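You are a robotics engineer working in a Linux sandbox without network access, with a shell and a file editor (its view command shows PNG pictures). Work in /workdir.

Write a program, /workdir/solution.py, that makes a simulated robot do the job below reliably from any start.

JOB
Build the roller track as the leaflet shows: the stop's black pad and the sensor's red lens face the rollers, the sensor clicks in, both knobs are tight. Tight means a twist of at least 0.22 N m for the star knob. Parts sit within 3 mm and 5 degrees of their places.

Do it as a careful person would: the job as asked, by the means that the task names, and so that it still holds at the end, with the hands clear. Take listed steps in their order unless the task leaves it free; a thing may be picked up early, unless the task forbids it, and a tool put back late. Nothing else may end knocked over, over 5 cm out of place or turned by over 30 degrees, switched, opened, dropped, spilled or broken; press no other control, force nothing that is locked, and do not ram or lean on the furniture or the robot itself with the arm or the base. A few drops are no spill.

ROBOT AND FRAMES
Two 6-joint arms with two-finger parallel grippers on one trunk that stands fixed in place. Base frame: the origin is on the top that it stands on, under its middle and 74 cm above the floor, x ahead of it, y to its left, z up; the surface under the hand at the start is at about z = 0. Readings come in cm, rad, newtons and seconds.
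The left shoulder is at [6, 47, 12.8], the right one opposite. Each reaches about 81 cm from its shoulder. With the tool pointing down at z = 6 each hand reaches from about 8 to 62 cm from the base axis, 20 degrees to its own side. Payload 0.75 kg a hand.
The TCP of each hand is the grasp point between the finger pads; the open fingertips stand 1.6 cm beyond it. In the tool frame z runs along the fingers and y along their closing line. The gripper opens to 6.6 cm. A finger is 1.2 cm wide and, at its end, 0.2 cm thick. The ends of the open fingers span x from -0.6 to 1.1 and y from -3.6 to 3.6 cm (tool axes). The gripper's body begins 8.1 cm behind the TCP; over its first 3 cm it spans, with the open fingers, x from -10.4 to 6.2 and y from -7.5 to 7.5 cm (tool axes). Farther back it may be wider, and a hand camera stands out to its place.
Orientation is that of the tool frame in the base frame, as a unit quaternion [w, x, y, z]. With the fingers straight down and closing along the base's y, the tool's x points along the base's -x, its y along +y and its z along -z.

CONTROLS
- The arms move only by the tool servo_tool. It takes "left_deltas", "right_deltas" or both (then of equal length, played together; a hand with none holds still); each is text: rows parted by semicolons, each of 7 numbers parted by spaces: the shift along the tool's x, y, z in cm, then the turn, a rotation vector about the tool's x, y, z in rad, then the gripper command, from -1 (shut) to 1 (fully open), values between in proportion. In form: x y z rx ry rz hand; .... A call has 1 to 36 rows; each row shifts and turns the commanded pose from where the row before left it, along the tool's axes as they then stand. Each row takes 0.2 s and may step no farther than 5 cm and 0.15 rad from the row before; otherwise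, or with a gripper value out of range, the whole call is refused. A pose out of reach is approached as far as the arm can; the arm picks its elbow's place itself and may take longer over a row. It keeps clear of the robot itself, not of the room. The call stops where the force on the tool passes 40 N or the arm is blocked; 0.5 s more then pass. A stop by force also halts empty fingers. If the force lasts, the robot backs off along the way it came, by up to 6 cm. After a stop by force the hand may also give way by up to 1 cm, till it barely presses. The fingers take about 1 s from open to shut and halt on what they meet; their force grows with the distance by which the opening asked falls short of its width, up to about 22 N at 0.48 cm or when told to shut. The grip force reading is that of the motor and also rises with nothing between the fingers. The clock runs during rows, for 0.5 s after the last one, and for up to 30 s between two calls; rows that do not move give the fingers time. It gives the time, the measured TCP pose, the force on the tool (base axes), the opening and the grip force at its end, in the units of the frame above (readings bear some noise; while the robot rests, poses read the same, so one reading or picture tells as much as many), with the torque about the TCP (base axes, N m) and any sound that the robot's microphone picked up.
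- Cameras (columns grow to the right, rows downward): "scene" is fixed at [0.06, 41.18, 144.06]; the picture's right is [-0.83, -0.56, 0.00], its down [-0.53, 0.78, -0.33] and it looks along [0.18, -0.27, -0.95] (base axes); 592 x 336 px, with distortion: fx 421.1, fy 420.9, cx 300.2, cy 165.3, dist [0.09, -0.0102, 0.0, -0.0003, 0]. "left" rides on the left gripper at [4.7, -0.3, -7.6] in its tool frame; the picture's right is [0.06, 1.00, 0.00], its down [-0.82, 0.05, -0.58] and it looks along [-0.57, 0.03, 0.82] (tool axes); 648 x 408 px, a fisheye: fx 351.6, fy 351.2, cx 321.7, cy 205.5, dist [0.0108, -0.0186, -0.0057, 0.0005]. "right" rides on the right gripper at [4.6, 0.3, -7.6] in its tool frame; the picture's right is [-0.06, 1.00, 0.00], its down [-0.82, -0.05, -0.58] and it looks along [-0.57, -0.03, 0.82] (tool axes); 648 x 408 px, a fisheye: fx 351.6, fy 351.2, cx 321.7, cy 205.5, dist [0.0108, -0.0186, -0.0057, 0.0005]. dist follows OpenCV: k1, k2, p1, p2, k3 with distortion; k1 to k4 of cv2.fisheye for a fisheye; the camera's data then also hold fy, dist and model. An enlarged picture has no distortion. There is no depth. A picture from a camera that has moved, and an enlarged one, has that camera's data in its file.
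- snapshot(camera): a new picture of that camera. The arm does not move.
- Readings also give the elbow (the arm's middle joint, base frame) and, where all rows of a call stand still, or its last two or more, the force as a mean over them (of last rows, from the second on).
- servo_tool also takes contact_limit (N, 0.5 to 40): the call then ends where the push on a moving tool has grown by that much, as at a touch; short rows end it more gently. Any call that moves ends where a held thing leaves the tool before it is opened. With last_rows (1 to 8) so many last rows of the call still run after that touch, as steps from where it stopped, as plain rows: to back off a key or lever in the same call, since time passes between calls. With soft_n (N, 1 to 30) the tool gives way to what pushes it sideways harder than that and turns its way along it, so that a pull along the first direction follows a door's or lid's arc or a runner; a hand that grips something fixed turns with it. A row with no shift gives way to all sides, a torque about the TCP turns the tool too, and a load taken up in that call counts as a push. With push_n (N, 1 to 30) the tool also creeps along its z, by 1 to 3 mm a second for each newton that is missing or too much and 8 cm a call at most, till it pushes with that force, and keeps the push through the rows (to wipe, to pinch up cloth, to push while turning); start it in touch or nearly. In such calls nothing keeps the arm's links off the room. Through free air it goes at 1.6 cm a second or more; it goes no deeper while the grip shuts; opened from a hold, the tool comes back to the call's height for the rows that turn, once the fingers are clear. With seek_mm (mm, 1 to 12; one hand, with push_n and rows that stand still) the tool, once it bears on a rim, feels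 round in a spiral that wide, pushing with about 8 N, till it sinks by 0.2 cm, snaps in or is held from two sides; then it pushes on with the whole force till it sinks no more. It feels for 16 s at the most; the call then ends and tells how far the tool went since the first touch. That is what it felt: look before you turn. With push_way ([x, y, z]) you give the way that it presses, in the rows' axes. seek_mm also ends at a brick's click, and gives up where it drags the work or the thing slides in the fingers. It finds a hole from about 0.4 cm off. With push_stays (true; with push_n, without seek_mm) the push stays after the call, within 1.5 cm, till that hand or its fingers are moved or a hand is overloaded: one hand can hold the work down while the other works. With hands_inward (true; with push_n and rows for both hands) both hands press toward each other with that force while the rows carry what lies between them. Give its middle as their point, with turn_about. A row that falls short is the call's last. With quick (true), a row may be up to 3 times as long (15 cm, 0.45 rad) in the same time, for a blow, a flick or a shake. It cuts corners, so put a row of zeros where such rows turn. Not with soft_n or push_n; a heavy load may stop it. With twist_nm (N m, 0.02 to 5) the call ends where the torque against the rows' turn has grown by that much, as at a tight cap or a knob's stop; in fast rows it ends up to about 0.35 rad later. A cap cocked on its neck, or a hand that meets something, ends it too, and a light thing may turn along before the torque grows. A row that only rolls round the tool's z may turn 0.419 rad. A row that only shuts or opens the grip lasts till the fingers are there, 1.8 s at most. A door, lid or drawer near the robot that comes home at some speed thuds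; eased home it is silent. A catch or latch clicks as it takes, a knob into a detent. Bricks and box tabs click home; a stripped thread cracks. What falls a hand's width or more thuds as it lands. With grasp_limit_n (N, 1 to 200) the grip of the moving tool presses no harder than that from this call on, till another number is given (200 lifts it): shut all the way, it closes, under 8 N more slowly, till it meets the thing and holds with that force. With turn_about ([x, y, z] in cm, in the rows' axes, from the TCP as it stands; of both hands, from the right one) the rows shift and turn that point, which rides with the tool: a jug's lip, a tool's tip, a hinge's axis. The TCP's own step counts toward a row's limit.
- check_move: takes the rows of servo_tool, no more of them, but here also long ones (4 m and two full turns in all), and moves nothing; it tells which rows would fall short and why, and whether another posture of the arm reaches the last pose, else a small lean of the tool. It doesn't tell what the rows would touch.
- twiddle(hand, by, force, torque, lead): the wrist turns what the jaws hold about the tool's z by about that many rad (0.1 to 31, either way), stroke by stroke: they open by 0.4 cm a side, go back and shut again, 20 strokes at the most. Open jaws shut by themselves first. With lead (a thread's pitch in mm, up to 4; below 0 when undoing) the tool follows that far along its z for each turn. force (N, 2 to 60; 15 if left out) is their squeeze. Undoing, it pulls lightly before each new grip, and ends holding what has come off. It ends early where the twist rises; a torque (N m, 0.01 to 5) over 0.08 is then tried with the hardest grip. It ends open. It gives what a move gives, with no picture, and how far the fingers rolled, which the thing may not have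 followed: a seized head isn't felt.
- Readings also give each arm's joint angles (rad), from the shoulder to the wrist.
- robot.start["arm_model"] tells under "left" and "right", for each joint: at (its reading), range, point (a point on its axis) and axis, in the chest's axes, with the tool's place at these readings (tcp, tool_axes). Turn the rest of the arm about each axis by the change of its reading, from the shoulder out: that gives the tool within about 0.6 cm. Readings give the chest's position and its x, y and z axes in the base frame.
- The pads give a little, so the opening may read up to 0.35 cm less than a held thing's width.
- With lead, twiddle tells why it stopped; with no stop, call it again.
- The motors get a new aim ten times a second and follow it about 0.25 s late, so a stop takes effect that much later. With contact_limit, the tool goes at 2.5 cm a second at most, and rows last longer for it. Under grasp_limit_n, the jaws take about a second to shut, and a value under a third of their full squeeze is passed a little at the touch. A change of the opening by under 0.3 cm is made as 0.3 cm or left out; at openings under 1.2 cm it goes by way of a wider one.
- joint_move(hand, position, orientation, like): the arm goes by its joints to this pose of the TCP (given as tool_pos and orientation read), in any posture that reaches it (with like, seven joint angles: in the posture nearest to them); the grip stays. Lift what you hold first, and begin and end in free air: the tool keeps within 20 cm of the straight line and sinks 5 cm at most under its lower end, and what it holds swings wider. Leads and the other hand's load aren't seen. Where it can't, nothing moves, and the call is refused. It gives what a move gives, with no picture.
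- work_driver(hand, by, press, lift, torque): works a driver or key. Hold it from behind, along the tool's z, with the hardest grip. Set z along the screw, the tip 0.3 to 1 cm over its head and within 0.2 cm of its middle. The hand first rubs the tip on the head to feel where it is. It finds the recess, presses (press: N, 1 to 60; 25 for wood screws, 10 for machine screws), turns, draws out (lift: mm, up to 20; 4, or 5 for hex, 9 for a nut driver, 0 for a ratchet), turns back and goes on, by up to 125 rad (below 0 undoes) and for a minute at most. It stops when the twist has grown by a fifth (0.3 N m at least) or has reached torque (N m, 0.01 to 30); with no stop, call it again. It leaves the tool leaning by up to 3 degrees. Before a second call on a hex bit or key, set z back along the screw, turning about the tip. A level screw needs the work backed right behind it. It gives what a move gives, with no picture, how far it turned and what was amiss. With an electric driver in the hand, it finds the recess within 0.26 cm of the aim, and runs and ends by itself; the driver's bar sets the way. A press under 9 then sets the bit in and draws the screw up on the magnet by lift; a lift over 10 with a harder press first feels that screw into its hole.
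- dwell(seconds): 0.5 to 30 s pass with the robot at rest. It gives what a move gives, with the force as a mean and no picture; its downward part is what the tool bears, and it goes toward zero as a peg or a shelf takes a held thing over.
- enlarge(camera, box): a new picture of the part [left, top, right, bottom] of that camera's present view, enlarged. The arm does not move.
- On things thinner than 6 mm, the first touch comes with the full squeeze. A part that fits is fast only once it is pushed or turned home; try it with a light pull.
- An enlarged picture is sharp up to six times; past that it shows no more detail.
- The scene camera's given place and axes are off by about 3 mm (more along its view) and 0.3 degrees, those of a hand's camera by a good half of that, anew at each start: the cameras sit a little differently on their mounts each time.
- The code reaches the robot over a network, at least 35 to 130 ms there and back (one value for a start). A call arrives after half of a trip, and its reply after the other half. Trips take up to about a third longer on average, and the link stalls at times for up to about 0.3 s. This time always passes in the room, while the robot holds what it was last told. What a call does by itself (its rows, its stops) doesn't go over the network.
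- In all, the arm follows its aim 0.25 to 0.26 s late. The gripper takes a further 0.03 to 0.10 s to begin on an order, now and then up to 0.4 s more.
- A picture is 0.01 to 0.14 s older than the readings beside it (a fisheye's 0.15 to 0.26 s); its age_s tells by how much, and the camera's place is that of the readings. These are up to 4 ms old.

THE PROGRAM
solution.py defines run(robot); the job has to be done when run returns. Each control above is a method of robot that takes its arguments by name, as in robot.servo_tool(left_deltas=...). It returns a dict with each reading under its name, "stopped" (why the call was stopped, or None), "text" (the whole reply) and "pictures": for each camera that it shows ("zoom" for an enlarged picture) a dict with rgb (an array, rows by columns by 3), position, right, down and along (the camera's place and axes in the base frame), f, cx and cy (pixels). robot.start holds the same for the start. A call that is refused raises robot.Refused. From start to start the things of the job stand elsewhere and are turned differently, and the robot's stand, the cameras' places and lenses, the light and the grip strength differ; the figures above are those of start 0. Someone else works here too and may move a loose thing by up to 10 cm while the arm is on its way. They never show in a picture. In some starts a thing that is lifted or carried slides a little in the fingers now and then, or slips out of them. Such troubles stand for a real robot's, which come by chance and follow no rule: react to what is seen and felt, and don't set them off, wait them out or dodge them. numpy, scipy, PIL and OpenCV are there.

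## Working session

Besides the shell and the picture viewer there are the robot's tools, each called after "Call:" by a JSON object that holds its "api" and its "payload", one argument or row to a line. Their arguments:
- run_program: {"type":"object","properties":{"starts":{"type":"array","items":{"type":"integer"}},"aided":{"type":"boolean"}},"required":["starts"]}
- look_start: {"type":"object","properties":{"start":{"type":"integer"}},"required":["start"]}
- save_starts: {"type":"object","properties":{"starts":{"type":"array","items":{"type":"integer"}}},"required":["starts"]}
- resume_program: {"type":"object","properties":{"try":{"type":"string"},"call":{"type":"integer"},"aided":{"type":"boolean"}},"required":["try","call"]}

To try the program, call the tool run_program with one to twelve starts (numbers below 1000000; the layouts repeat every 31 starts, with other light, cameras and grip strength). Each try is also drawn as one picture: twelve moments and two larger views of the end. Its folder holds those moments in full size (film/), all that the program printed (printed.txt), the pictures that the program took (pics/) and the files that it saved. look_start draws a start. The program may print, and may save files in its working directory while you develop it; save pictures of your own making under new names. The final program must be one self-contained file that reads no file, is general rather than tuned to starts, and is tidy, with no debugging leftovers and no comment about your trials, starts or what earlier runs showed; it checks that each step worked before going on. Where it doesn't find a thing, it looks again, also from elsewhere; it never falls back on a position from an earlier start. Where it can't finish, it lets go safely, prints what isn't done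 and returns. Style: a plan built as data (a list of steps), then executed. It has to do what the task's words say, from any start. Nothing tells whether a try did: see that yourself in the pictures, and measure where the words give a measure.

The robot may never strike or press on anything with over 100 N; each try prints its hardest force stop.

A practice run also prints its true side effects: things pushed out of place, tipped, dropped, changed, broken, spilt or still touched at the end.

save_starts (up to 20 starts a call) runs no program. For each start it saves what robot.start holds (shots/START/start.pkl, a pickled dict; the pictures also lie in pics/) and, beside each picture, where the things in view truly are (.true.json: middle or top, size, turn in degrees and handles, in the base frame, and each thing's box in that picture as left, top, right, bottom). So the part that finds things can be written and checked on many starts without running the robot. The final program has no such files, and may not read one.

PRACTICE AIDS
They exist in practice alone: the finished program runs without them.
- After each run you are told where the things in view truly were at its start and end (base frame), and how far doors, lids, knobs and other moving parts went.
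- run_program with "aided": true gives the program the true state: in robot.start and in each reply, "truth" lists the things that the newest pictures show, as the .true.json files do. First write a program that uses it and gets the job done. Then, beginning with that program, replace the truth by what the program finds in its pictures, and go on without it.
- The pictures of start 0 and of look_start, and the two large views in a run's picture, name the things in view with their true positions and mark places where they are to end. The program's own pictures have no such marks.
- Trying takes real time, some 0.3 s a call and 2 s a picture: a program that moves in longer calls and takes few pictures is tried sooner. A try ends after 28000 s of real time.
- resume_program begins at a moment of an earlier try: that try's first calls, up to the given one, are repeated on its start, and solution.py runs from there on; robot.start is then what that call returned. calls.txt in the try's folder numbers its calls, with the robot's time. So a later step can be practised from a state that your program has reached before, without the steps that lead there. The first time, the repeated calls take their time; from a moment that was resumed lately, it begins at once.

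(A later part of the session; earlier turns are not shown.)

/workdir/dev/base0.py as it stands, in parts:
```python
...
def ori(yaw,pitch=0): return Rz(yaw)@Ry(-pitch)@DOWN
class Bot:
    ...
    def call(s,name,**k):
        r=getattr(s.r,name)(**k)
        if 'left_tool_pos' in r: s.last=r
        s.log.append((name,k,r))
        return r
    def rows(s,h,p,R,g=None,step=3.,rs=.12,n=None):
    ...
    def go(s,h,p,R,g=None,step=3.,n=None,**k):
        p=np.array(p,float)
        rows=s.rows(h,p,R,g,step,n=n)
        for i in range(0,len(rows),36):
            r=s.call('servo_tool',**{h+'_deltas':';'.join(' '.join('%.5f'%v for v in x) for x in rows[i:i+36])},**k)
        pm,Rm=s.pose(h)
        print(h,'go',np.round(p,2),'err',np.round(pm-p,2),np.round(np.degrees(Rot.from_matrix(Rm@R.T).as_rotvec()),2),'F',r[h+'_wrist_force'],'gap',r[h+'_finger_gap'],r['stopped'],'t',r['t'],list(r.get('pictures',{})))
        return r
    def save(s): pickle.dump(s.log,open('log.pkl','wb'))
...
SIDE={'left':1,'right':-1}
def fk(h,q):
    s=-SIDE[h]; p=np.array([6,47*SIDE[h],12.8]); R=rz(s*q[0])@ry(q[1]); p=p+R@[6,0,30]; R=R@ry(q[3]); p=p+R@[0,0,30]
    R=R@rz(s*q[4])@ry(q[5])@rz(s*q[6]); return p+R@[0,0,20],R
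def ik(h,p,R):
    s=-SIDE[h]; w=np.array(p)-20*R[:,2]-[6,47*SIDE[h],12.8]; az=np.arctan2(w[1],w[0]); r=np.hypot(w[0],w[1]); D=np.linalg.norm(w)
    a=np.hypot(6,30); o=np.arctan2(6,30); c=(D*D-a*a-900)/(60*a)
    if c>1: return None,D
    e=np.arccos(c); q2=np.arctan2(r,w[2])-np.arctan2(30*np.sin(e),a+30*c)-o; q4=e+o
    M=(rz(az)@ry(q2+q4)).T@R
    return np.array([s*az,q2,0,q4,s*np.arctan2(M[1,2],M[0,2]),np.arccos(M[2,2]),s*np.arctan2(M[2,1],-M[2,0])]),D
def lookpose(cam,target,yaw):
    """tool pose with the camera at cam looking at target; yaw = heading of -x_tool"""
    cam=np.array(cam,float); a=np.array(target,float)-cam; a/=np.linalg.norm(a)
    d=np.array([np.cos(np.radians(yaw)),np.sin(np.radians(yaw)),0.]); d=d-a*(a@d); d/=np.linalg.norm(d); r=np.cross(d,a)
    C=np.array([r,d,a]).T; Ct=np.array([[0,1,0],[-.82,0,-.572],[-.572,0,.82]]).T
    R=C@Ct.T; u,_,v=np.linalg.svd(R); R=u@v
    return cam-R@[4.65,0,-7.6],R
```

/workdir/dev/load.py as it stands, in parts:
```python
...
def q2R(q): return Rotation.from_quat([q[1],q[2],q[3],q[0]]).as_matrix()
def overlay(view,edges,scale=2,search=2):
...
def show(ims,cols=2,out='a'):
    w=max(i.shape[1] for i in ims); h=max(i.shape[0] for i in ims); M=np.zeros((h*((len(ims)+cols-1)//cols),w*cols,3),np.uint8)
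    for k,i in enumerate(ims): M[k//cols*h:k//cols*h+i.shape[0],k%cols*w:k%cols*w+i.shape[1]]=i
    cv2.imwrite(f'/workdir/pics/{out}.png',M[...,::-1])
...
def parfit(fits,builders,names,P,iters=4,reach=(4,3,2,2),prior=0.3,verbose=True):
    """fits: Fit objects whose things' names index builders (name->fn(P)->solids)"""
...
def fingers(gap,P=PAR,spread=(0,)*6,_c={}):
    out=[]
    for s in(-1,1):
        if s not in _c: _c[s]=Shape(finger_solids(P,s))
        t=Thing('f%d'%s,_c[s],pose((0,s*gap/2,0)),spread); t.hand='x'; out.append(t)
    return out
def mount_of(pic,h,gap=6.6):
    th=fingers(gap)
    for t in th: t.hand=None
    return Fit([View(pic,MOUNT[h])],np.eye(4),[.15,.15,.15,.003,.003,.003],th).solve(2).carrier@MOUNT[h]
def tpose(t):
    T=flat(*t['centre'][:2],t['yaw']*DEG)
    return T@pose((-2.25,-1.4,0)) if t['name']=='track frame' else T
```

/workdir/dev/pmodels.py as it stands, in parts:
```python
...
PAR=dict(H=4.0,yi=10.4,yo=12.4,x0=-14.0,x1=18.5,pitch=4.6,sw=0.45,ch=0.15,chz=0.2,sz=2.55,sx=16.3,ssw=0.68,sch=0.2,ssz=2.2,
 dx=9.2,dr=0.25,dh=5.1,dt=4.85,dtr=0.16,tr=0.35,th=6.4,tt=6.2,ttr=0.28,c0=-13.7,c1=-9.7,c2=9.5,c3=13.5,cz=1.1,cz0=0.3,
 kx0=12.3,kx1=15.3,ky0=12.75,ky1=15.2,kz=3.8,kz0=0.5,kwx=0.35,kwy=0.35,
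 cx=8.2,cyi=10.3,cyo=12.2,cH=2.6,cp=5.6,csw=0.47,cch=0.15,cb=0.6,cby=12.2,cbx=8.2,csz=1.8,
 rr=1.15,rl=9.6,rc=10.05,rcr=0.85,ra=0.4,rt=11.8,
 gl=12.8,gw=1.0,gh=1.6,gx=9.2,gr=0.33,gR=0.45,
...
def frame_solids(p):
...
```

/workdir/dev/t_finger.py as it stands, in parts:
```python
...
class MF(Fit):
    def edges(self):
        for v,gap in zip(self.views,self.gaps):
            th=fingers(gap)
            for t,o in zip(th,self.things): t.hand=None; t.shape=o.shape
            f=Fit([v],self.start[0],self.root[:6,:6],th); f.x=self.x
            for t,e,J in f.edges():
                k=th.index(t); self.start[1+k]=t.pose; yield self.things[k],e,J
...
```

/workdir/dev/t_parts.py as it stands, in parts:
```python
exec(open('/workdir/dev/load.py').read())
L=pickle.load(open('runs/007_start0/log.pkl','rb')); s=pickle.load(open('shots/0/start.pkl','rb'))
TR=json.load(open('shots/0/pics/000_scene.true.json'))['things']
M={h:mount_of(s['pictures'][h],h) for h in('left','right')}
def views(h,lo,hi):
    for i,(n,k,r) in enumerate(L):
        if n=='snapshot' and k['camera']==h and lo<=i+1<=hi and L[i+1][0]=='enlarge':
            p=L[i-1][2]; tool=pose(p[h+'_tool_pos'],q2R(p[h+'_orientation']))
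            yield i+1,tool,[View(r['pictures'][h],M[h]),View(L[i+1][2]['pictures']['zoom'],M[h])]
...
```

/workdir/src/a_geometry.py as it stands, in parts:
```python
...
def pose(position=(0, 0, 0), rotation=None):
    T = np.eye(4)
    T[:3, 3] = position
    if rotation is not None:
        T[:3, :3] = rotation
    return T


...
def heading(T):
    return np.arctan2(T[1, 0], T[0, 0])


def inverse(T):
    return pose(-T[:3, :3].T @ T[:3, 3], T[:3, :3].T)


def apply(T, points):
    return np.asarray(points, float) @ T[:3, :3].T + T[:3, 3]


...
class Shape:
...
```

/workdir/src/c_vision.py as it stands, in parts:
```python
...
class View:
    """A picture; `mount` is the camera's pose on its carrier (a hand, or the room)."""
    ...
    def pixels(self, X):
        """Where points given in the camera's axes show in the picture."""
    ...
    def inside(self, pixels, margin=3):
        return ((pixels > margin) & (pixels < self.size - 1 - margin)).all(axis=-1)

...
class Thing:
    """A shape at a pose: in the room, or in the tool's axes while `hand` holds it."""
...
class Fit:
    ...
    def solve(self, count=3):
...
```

View /workdir/pics/a.png

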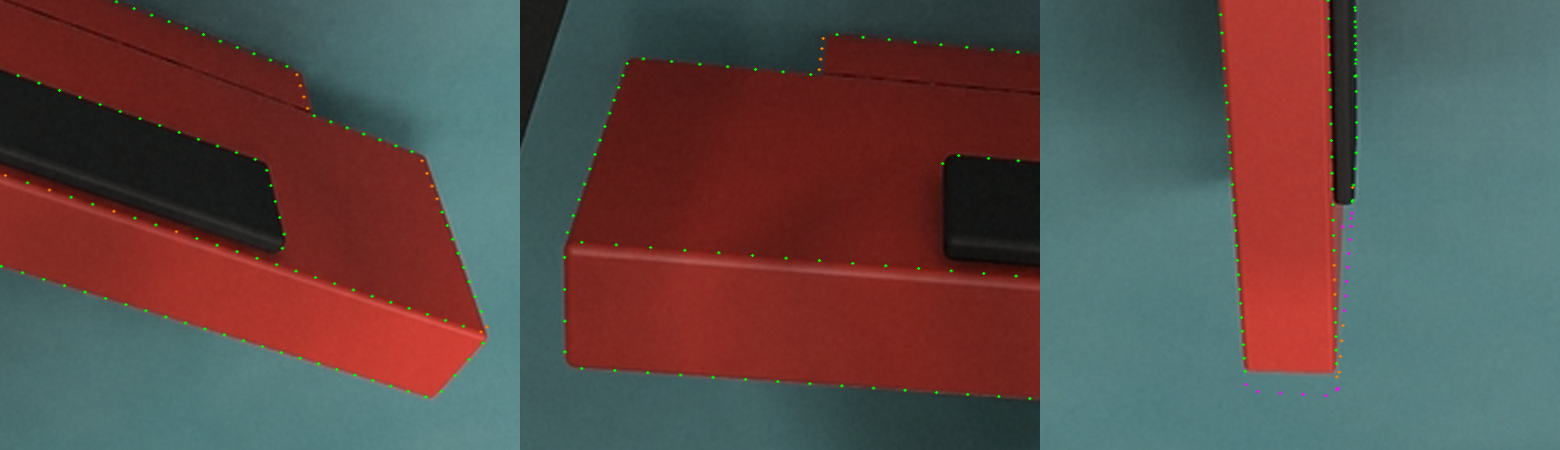

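```bash
cd /workdir; cat >> dev/pmodels.py <<'EOF'
PAR.update(pl=9.0,pz0=3.2,pz1=4.7,stl=10.32,sth=1.15,st0=-.7,st1=.7,pt=1.0,nR=1.72,nr=1.47,nz=1.1,nhr=1.0,nl=.58,ex=1.1,ey=.67,es=.65,er=.4,ez=3.27)
EOF
cat > dev/t_frame2.py <<'EOF'
exec(open('/workdir/dev/load.py').read())
L=pickle.load(open('runs/004_start0/log.pkl','rb')); s=pickle.load(open('shots/0/start.pkl','rb'))
TR=json.load(open('shots/0/pics/000_scene.true.json'))['things']; M={h:mount_of(s['pictures'][h],h) for h in('left','right')}
F=Shape(frame_solids(PAR),.15); fits=[]
for i,(n,k,r) in enumerate(L):
    if n=='snapshot' and k['camera']!='scene' and i+1<len(L) and L[i+1][0]=='enlarge':
        h=k['camera'];p=L[i-1][2]; tool=pose(p[h+'_tool_pos'],q2R(p[h+'_orientation']))
        vs=[View(r['pictures'][h],M[h]),View(L[i+1][2]['pictures']['zoom'],M[h])]
        f=Fit(vs,tool,[.5,.5,.5,.04,.04,.04],[Thing('frame',F,tpose(TR[0]))],fingers(6.6)).solve(4); print(i,h,tool[:3,3],f.match.values(),f.shown.values())
        if list(f.shown.values())[0]>100: fits.append(f)
show([overlay(f.views[1],[e for _,e,_ in f.edges() if e.view is f.views[1]],.8) for f in fits[:9]],3)
pickle.dump([(f.carrier) for f in fits],open('/tmp/c.pkl','wb'))
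EOF
python3 dev/t_frame2.py
```

```text
12 right [39.59 -5.35 25.27] dict_values([np.float64(0.8263342482235165)]) dict_values([np.float64(49.1067774900894)])
27 right [25.75 -6.8  18.28] dict_values([np.float64(0.9402134532240036)]) dict_values([np.float64(1141.1990083149317)])
31 right [36.83 -7.67 10.48] dict_values([np.float64(0.8303976341478884)]) dict_values([np.float64(870.3314813709608)])
35 right [ 36.8  -13.48   6.89] dict_values([np.float64(0.806195903110029)]) dict_values([np.float64(353.0251417249874)])
39 right [ 17.53 -11.7    8.13] dict_values([np.float64(0.8008289657843701)]) dict_values([np.float64(766.0990432065452)])
44 right [ 37.03 -28.38   8.87] dict_values([np.float64(0.8820562461076544)]) dict_values([np.float64(87.96616600156716)])
48 right [ 40.36 -40.81  10.88] dict_values([0.0]) dict_values([1e-06])
52 right [ 57.97 -29.64   7.97] dict_values([0.0]) dict_values([1e-06])
57 left [32.75 45.72  5.35] dict_values([0.0]) dict_values([1e-06])
62 left [49.19 28.53  7.04] dict_values([0.0]) dict_values([1e-06])
67 left [36.44 16.39  8.18] dict_values([np.float64(0.80948784690183)]) dict_values([np.float64(723.7479476887843)])
```

View /workdir/pics/a.png

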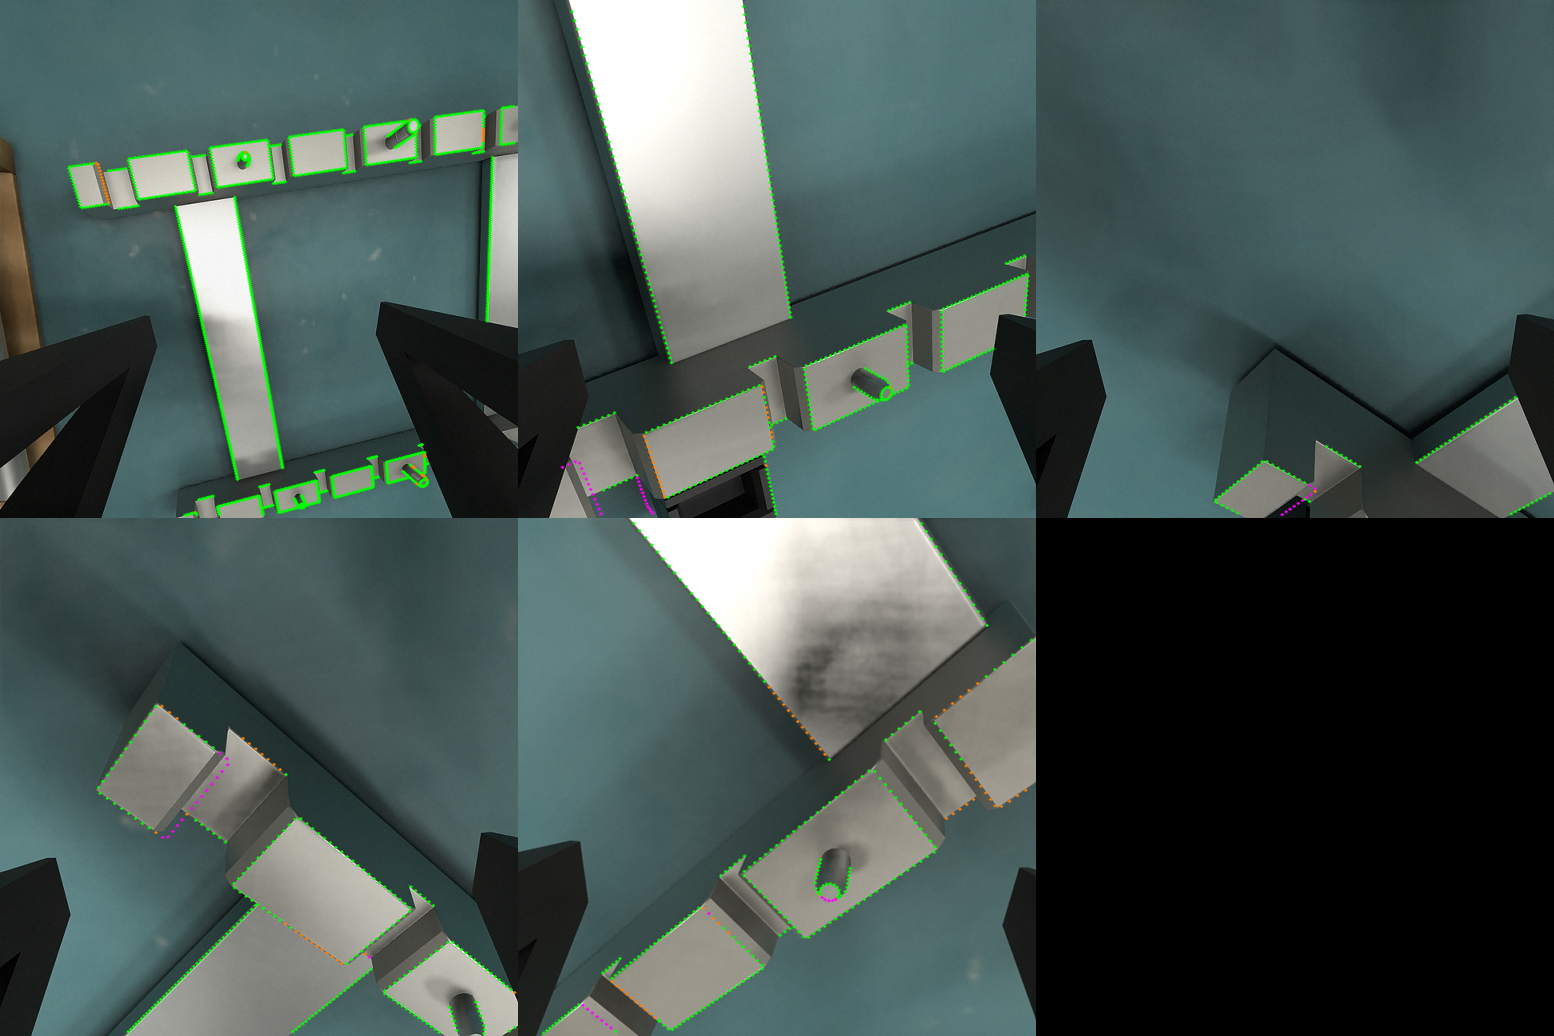

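```bash
cd /workdir; cat >> dev/t_frame2.py <<'EOF'
for st in (3,12):
  L=pickle.load(open(f'runs/006_start{st}/log.pkl','rb')); s=pickle.load(open(f'shots/{st}/start.pkl','rb'))
  T=tpose([t for t in L[2][2]['truth'] if t['name']=='track frame'][0])
  for h in('left','right'):
    M=mount_of(s['pictures'][h],h)
    for i in [i for i,(n,k,r) in enumerate(L) if n=='snapshot' and k['camera']==h][5:]:
        p=L[i-1][2]; tool=pose(p[h+'_tool_pos'],q2R(p[h+'_orientation']))
        if L[i+1][0]=='enlarge': fits.append(Fit([View(L[i][2]['pictures'][h],M),View(L[i+1][2]['pictures']['zoom'],M)],tool,[.5,.5,.5,.04,.04,.04],[Thing('frame',F,T)],fingers(6.6)).solve(4))
z=[Fit(f.views[1:],f.carrier,[.5,.5,.5,.04,.04,.04],f.things,f.others) for f in fits]
PAR.update(sx=16.3,ssw=.78,sch=.2,ch=.2,chz=.15,x1=18.5,x0=-14,yi=10.4,yo=12.4,sw=.47)
parfit(z,{'frame':frame_solids},'yi yo x0 x1 sw ch sz sx ssw sch ssz dr dh dt dtr tr th tt ttr c0 c1 c2 c3 cz kx0 kx1 ky0 ky1 kz'.split(),PAR,iters=6,reach=(6,4,3,2,2,2),prior=.1)
show([overlay(f.views[0],[e for _,e,_ in f.edges()],.8) for f in z[1:4]],3)
EOF
python3 dev/t_frame2.py | tail -2; python3 - <<'EOF'
exec(open('/workdir/dev/load.py').read())
ims=[]
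for st in (3,4,12):
  L=pickle.load(open(f'/workdir/runs/006_start{st}/log.pkl','rb'))
  T=tpose([t for t in L[2][2]['truth'] if t['name']=='track frame'][0]); P=apply(T,(13.7,13.9,3))
  for n,k,r in L:
    if n in('enlarge',) and k['camera']!='scene':
        v=View(r['pictures']['zoom']); X=apply(inverse(v.given),P); u=v.pixels(X)
        if v.inside(u,70) and X[2]>0:
            s=int(v.focus[0]*3.2/X[2]); ims.append((-(v.given[2,3]-3)/np.linalg.norm(X)**1.3,cv2.resize(cv2.getRectSubPix(v.rgb,(2*s,2*s),tuple(u)),(380,380),interpolation=cv2.INTER_CUBIC)))
ims.sort(key=lambda a:a[0]); print(len(ims)); show([(255*(i/255)**.6).astype(np.uint8) for _,i in ims[:8]],4,'b')
EOF
```

```text
match 0.895; match 0.937; match 0.937; match 0.936; match 0.936; match 0.936; 
 yi=10.389, yo=12.378, x0=-13.980, x1=18.473, sw=0.453(±0.07), ch=0.183(±0.07), sz=2.995, sx=16.300, ssw=0.762(±0.07), sch=0.182(±0.07), ssz=2.593, dr=0.298, dh=5.318, dt=5.031, dtr=0.184, tr=0.385, th=6.425, tt=6.112(±0.04), ttr=0.308, c0=-13.478, c1=-9.556, c2=9.547, c3=13.441, cz=1.241, kx0=12.166, kx1=15.242, ky0=12.640(±0.10), ky1=15.247, kz=3.379
13
```

View /workdir/pics/b.png

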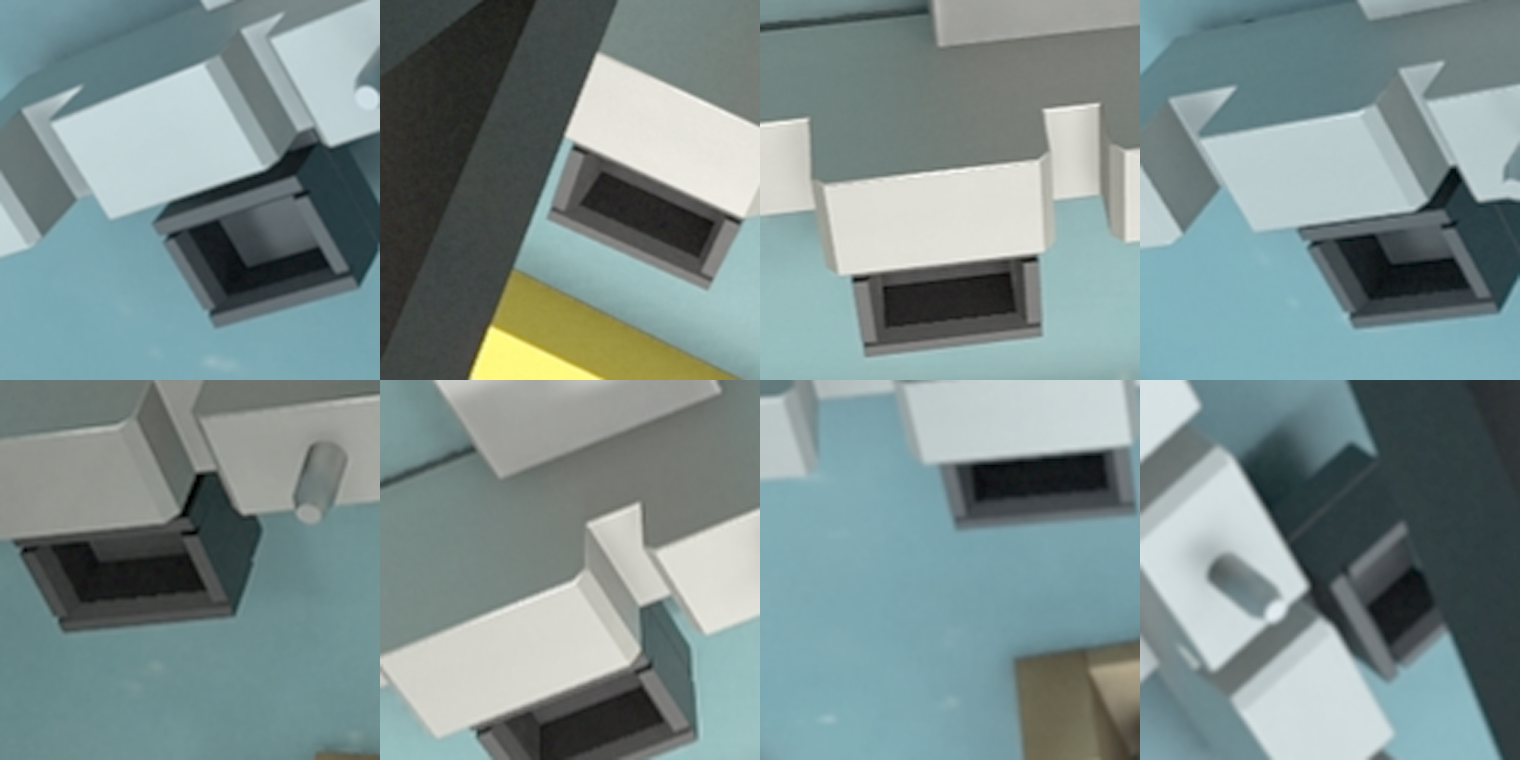

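```bash
cd /workdir; cat >> dev/pmodels.py <<'EOF'
PAR.update(sx=16.3,ssw=.77,sch=.18,ch=.18,chz=.15,x1=18.48,x0=-13.98,yi=10.39,yo=12.38,sw=.46,ky0=12.95)
EOF
cat > dev/t_reach.py <<'EOF'
exec(open('/workdir/dev/load.py').read())
for st in range(16):
    TR=json.load(open(f'shots/{st}/pics/000_scene.true.json'))['things']; s=pickle.load(open(f'shots/{st}/start.pkl','rb'))
    F=tpose(TR[0]); 
    def D(p): return '%2.0f/%2.0f'%tuple(np.linalg.norm(np.array(p)+[0,0,20]-[6,y,12.8]) for y in(47,-47))
    g=lambda n:[D(t['centre']) for t in TR if t['name']==n]
    print(st,F[:2,3].round(0),round(heading(F)/DEG),'studs',[D(apply(F,(0,y,7.8))) for y in(11.4,-11.4)],'sock',D(apply(F,(13.7,14.1,5.5))),'stop',D(apply(F,(16.3,0,6))),'sl',*[D(apply(F,(x,0,4))) for x in(-11.5,-2.3,6.9,11.5)],'| sens',*g('photo sensor'),'rail',*g('guide rail'),'knob',*g('star knob'),'stop',*g('end stop'),s['chest position'])
EOF
python3 dev/t_reach.py
```

```text
0 [27.  6.] -82 studs ['53/65', '46/54'] sock 66/57 stop 63/45 sl 37/68 46/60 54/52 58/49 | sens 95/64 rail 51/87 76/64 knob 29/98 27/103 stop 99/31 [-0.01, 0.02, 12.8]
1 [25.  3.] -3 studs ['41/66', '61/45'] sock 47/72 stop 59/61 sl 46/52 49/53 53/57 55/59 | sens 99/58 rail 49/103 78/56 knob 50/94 53/87 stop 101/36 [0.01, 0.01, 12.8]
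2 [28.  5.] -89 studs ['56/63', '46/55'] sock 68/54 stop 64/44 sl 39/68 47/59 55/51 59/47 | sens 93/44 rail 49/89 74/56 knob 30/99 58/95 stop 95/35 [0.01, -0.01, 12.79]
3 [32.  4.] -91 studs ['59/65', '47/56'] sock 70/56 stop 66/45 sl 42/69 49/61 57/53 61/49 | sens 92/54 rail 53/88 73/63 knob 33/104 58/102 stop 99/30 [-0.0, -0.01, 12.8]
4 [29. -5.] -162 studs ['70/44', '48/59'] sock 72/31 stop 59/40 sl 60/58 58/51 57/45 58/42 | sens 101/60 rail 58/79 86/53 knob 44/100 34/95 stop 106/28 [-0.01, -0.01, 12.81]
5 [31. -5.] -94 studs ['65/57', '55/48'] sock 77/49 stop 73/38 sl 49/61 56/52 64/45 68/41 | sens 101/60 rail 61/76 86/50 knob 33/89 20/82 stop 108/27 [0.01, 0.01, 12.8]
6 [27.  8.] -10 studs ['39/71', '56/50'] sock 48/77 stop 57/65 sl 40/59 44/59 50/61 53/63 | sens 95/47 rail 49/94 66/67 knob 38/105 54/104 stop 85/27 [0.0, 0.0, 12.8]
7 [30. -6.] -89 studs ['65/56', '57/45'] sock 78/49 stop 75/37 sl 49/59 57/51 65/43 70/40 | sens 101/56 rail 60/76 85/54 knob 31/90 37/97 stop 109/35 [-0.01, 0.03, 12.81]
8 [34.  6.] -88 studs ['59/68', '47/57'] sock 70/60 stop 66/48 sl 42/71 49/63 57/55 61/52 | sens 93/59 rail 53/86 72/63 knob 18/94 39/105 stop 102/37 [-0.01, -0.01, 12.79]
9 [32.  8.] -90 studs ['56/68', '45/58'] sock 68/59 stop 63/48 sl 40/72 47/63 54/55 58/51 | sens 85/51 rail 54/98 65/67 knob 30/102 40/103 stop 95/24 [-0.01, -0.01, 12.8]
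10 [33.  6.] -94 studs ['59/67', '46/58'] sock 70/57 stop 64/47 sl 42/71 49/63 56/55 60/51 | sens 80/52 rail 54/90 74/64 knob 47/104 23/103 stop 96/42 [-0.03, 0.01, 12.81]
11 [26. -5.] -83 studs ['61/56', '56/44'] sock 74/49 stop 73/37 sl 46/58 55/50 63/43 68/39 | sens 98/47 rail 45/92 80/52 knob 24/88 27/98 stop 112/37 [0.01, -0.01, 12.79]
12 [ 24. -10.] -5 studs ['51/54', '72/34'] sock 56/61 stop 69/51 sl 57/40 60/42 63/46 66/48 | sens 103/49 rail 58/75 83/58 knob 22/90 41/90 stop 101/26 [0.02, -0.0, 12.79]
13 [30. -1.] -174 studs ['67/45', '46/63'] sock 66/35 stop 52/47 sl 60/60 56/54 53/49 52/48 | sens 98/61 rail 54/86 71/62 knob 38/102 24/97 stop 107/37 [0.0, 0.02, 12.81]
14 [26.  1.] -16 studs ['44/65', '61/43'] sock 53/70 stop 63/58 sl 45/53 50/53 55/54 59/56 | sens 88/61 rail 50/90 73/61 knob 22/103 34/101 stop 94/25 [0.0, 0.0, 12.8]
15 [22. -3.] -91 studs ['59/54', '52/47'] sock 72/44 stop 69/35 sl 43/59 52/50 60/42 64/38 | sens 105/40 rail 54/92 110/54 knob 17/89 36/92 stop 106/27 [-0.0, -0.01, 12.8]
```

```bash
cd /workdir; python3 - <<'EOF'
exec(open('/workdir/dev/load.py').read())
for st in range(16):
    s=pickle.load(open(f'shots/{st}/start.pkl','rb')); p=s['pictures']['scene']
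    TR={t['name']:t for c in('scene','left','right') for t in json.load(open(f'shots/{st}/pics/000_{c}.true.json'))['things']}
    l=TR.get('leaflet'); print(st,np.round(p['position']),round(p['f']),TR['track frame']['centre'][:2],l and (l['centre'],l['yaw'],l['size']), np.round(s['left_tool_pos']),np.round(s['right_tool_pos']))
H=pickle.load(open('runs/007_start0/hyst.pkl','rb'))
for j in(0,1,3,4,5,6):
    d=[(q[j],m[j]) for k,q,m,F in H if k==j]; print(j,'cmd',np.round((np.array(d)[:,0]-d[-1][0])/DEG,1),'\n  got',np.round((np.array(d)[:,1]-d[-1][0])/DEG,2))
EOF
cat > solution.py <<'EOF'
import sys; sys.path.insert(0,'/workdir/dev')
from base0 import *
import base0
base0.print=lambda *a,**k:None
def jgo(b,goals,n=10):
    q0={h:ik(h,*b.cmd[h])[0] for h in goals}; rows={h:[] for h in goals}
    for i in range(1,31):
        for h in goals: rows[h]+=b.rows(h,*fk(h,q0[h]+(goals[h]-q0[h])*i/30),n=1)
    r=b.call('servo_tool',**{h+'_deltas':';'.join(' '.join('%.5f'%v for v in x) for x in rows[h]) for h in goals})
    if r['stopped']: print(r['stopped'])
def park(h,az,r=25,z=22):
    a=-SIDE[h]*az; return ik(h,[6+r*np.cos(np.radians(a)),47*SIDE[h]+r*np.sin(np.radians(a)),z],ori(a))[0]
def run(robot):
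    b=Bot(robot)
    for az in (90,0):
        jgo(b,{h:park(h,az) for h in SIDE}); b.call('dwell',seconds=.5); b.call('snapshot',camera='scene')
        if az:
            p=robot.start['pictures']['scene']
            for P,w in (([66,0,12],110),([32,0,2],130)):
                d=np.array(P)-p['position']; u=p['cx']+p['f']*(d@p['right'])/(d@p['along']); v=p['cy']+p['f']*(d@p['down'])/(d@p['along'])
                w*=p['f']/np.linalg.norm(d)/3; b.call('enlarge',camera='scene',box=[int(max(0,u-w)),int(max(0,v-w*.6)),int(min(592,u+w)),int(min(336,v+w*.6))])
    b.go('left',*lookpose([32,18,30],[68,2,13],-25)); b.call('dwell',seconds=.5); b.call('snapshot',camera='left'); b.call('enlarge',camera='left',box=[150,30,490,370])
    b.save()
EOF
```

```text
0 [  0.  41. 144.] 421 [28.9, 3.7] ([69.5, 3.7, 13.3], -90.0, [42.0, 19.3, 26.5]) [33. 12. 26.] [ 32. -15.  22.]
1 [-18.   5. 149.] 447 [27.0, 3.8] ([68.7, 5.3, 13.3], -92.0, [42.0, 19.3, 26.5]) [34. 10. 22.] [ 28. -22.  33.]
2 [-21. 110. 142.] 447 [29.1, 2.5] ([67.7, 1.2, 13.3], -89.0, [42.0, 19.3, 26.5]) [34.  8. 25.] [ 29. -20.  29.]
3 [  1.   5. 112.] 447 [33.4, 2.1] ([68.7, -2.6, 13.3], -92.0, [42.0, 19.3, 26.5]) [34. 10. 24.] [ 38. -26.  24.]
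4 [-62. 109. 113.] 447 [27.4, -6.7] None [40. 47. 27.] [ 30. -29.  28.]
5 [  1. -16. 111.] 447 [32.1, -6.9] ([67.9, 3.6, 13.3], -93.0, [42.0, 19.3, 26.5]) [29.  0. 22.] [ 39. -35.  28.]
6 [-50. 121. 119.] 447 [29.2, 8.7] ([67.0, 11.9, 13.3], -92.0, [42.0, 19.3, 26.5]) [32. 15. 22.] [ 37. -20.  22.]
7 [  9. -33. 116.] 414 [31.2, -8.2] None [39. 47. 20.] [ 27. -22.  31.]
8 [ -7.  -7. 152.] 447 [35.6, 3.7] ([68.4, 6.1, 13.3], -91.0, [42.0, 19.3, 26.5]) [34. 10. 26.] [ 41. -27.  22.]
9 [  8.  25. 112.] 371 [33.3, 5.3] ([68.8, 0.0, 13.3], -88.0, [42.0, 19.3, 26.5]) [32. 14. 22.] [ 32. -15.  28.]
10 [-12.  -4. 151.] 447 [34.5, 3.9] ([69.3, 3.4, 13.3], -91.0, [42.0, 19.3, 26.5]) [34.  9. 25.] [ 26. -12.  22.]
11 [-47.  66. 115.] 447 [28.1, -6.9] ([63.9, -7.0, 13.3], -90.0, [42.0, 19.3, 26.5]) [29.  2. 22.] [ 34. -39.  30.]
12 [ 11.  -7. 114.] 408 [26.1, -8.4] ([69.2, -11.5, 13.3], -90.0, [42.0, 19.3, 26.5]) [29.  0. 22.] [ 38. -39.  26.]
13 [ -1. -48. 147.] 447 [28.2, -3.0] ([69.3, -3.3, 13.3], -89.0, [42.0, 19.3, 26.5]) [34. 10. 22.] [ 39. -28.  22.]
14 [ -4.   9. 151.] 447 [28.1, 2.0] ([67.0, 5.1, 13.3], -91.0, [42.0, 19.3, 26.5]) [34.  9. 24.] [ 35. -23.  25.]
15 [  8.  24. 118.] 285 [23.4, -5.2] None [39. 47. 20.] [ 29. -35.  34.]
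0 cmd [ 0.4  0.8  1.2  1.6  1.2  0.8  0.4  0.  -0.4 -0.8 -1.2 -0.8 -0.4  0. ] 
  got [ 0.03  0.49  0.83  1.29  1.29  1.12  0.72  0.2  -0.08 -0.6  -1.   -1.   -0.71 -0.31]
1 cmd [ 0.4  0.8  1.2  1.6  1.2  0.8  0.4  0.  -0.4 -0.8 -1.2 -0.8 -0.4  0. ] 
  got [0.08 0.65 0.82 1.34 1.34 1.34 1.34 1.34 1.05 0.65 0.08 0.08 0.08 0.08]
3 cmd [ 0.4  0.8  1.2  1.6  1.2  0.8  0.4  0.  -0.4 -0.8 -1.2 -0.8 -0.4  0. ] 
  got [-0.02  0.38  0.78  1.01  1.01  0.61  0.38  0.09 -0.31 -0.59 -1.4  -1.4  -0.88 -0.42]
4 cmd [ 0.4  0.8  1.2  1.6  1.2  0.8  0.4  0.  -0.4 -0.8 -1.2 -0.8 -0.4  0. ] 
  got [ 0.17  0.17  0.97  1.2   1.09  0.57  0.52  0.   -0.57 -0.57 -1.09 -1.2  -0.97 -0.17]
5 cmd [ 0.4  0.8  1.2  1.6  1.2  0.8  0.4  0.  -0.4 -0.8 -1.2 -0.8 -0.4  0. ] 
  got [ 0.37  0.83  1.06  1.74  1.63  1.06  0.37  0.37 -0.26 -0.26 -0.66 -1.06 -0.26 -0.03]
6 cmd [ 0.4  0.8  1.2  1.6  1.2  0.8  0.4  0.  -0.4 -0.8 -1.2 -0.8 -0.4  0. ] 
  got [ 0.43  0.89  0.89  1.23  1.29  1.12  1.01  0.43  0.43 -0.2  -0.77 -0.77 -0.71 -0.37]
```

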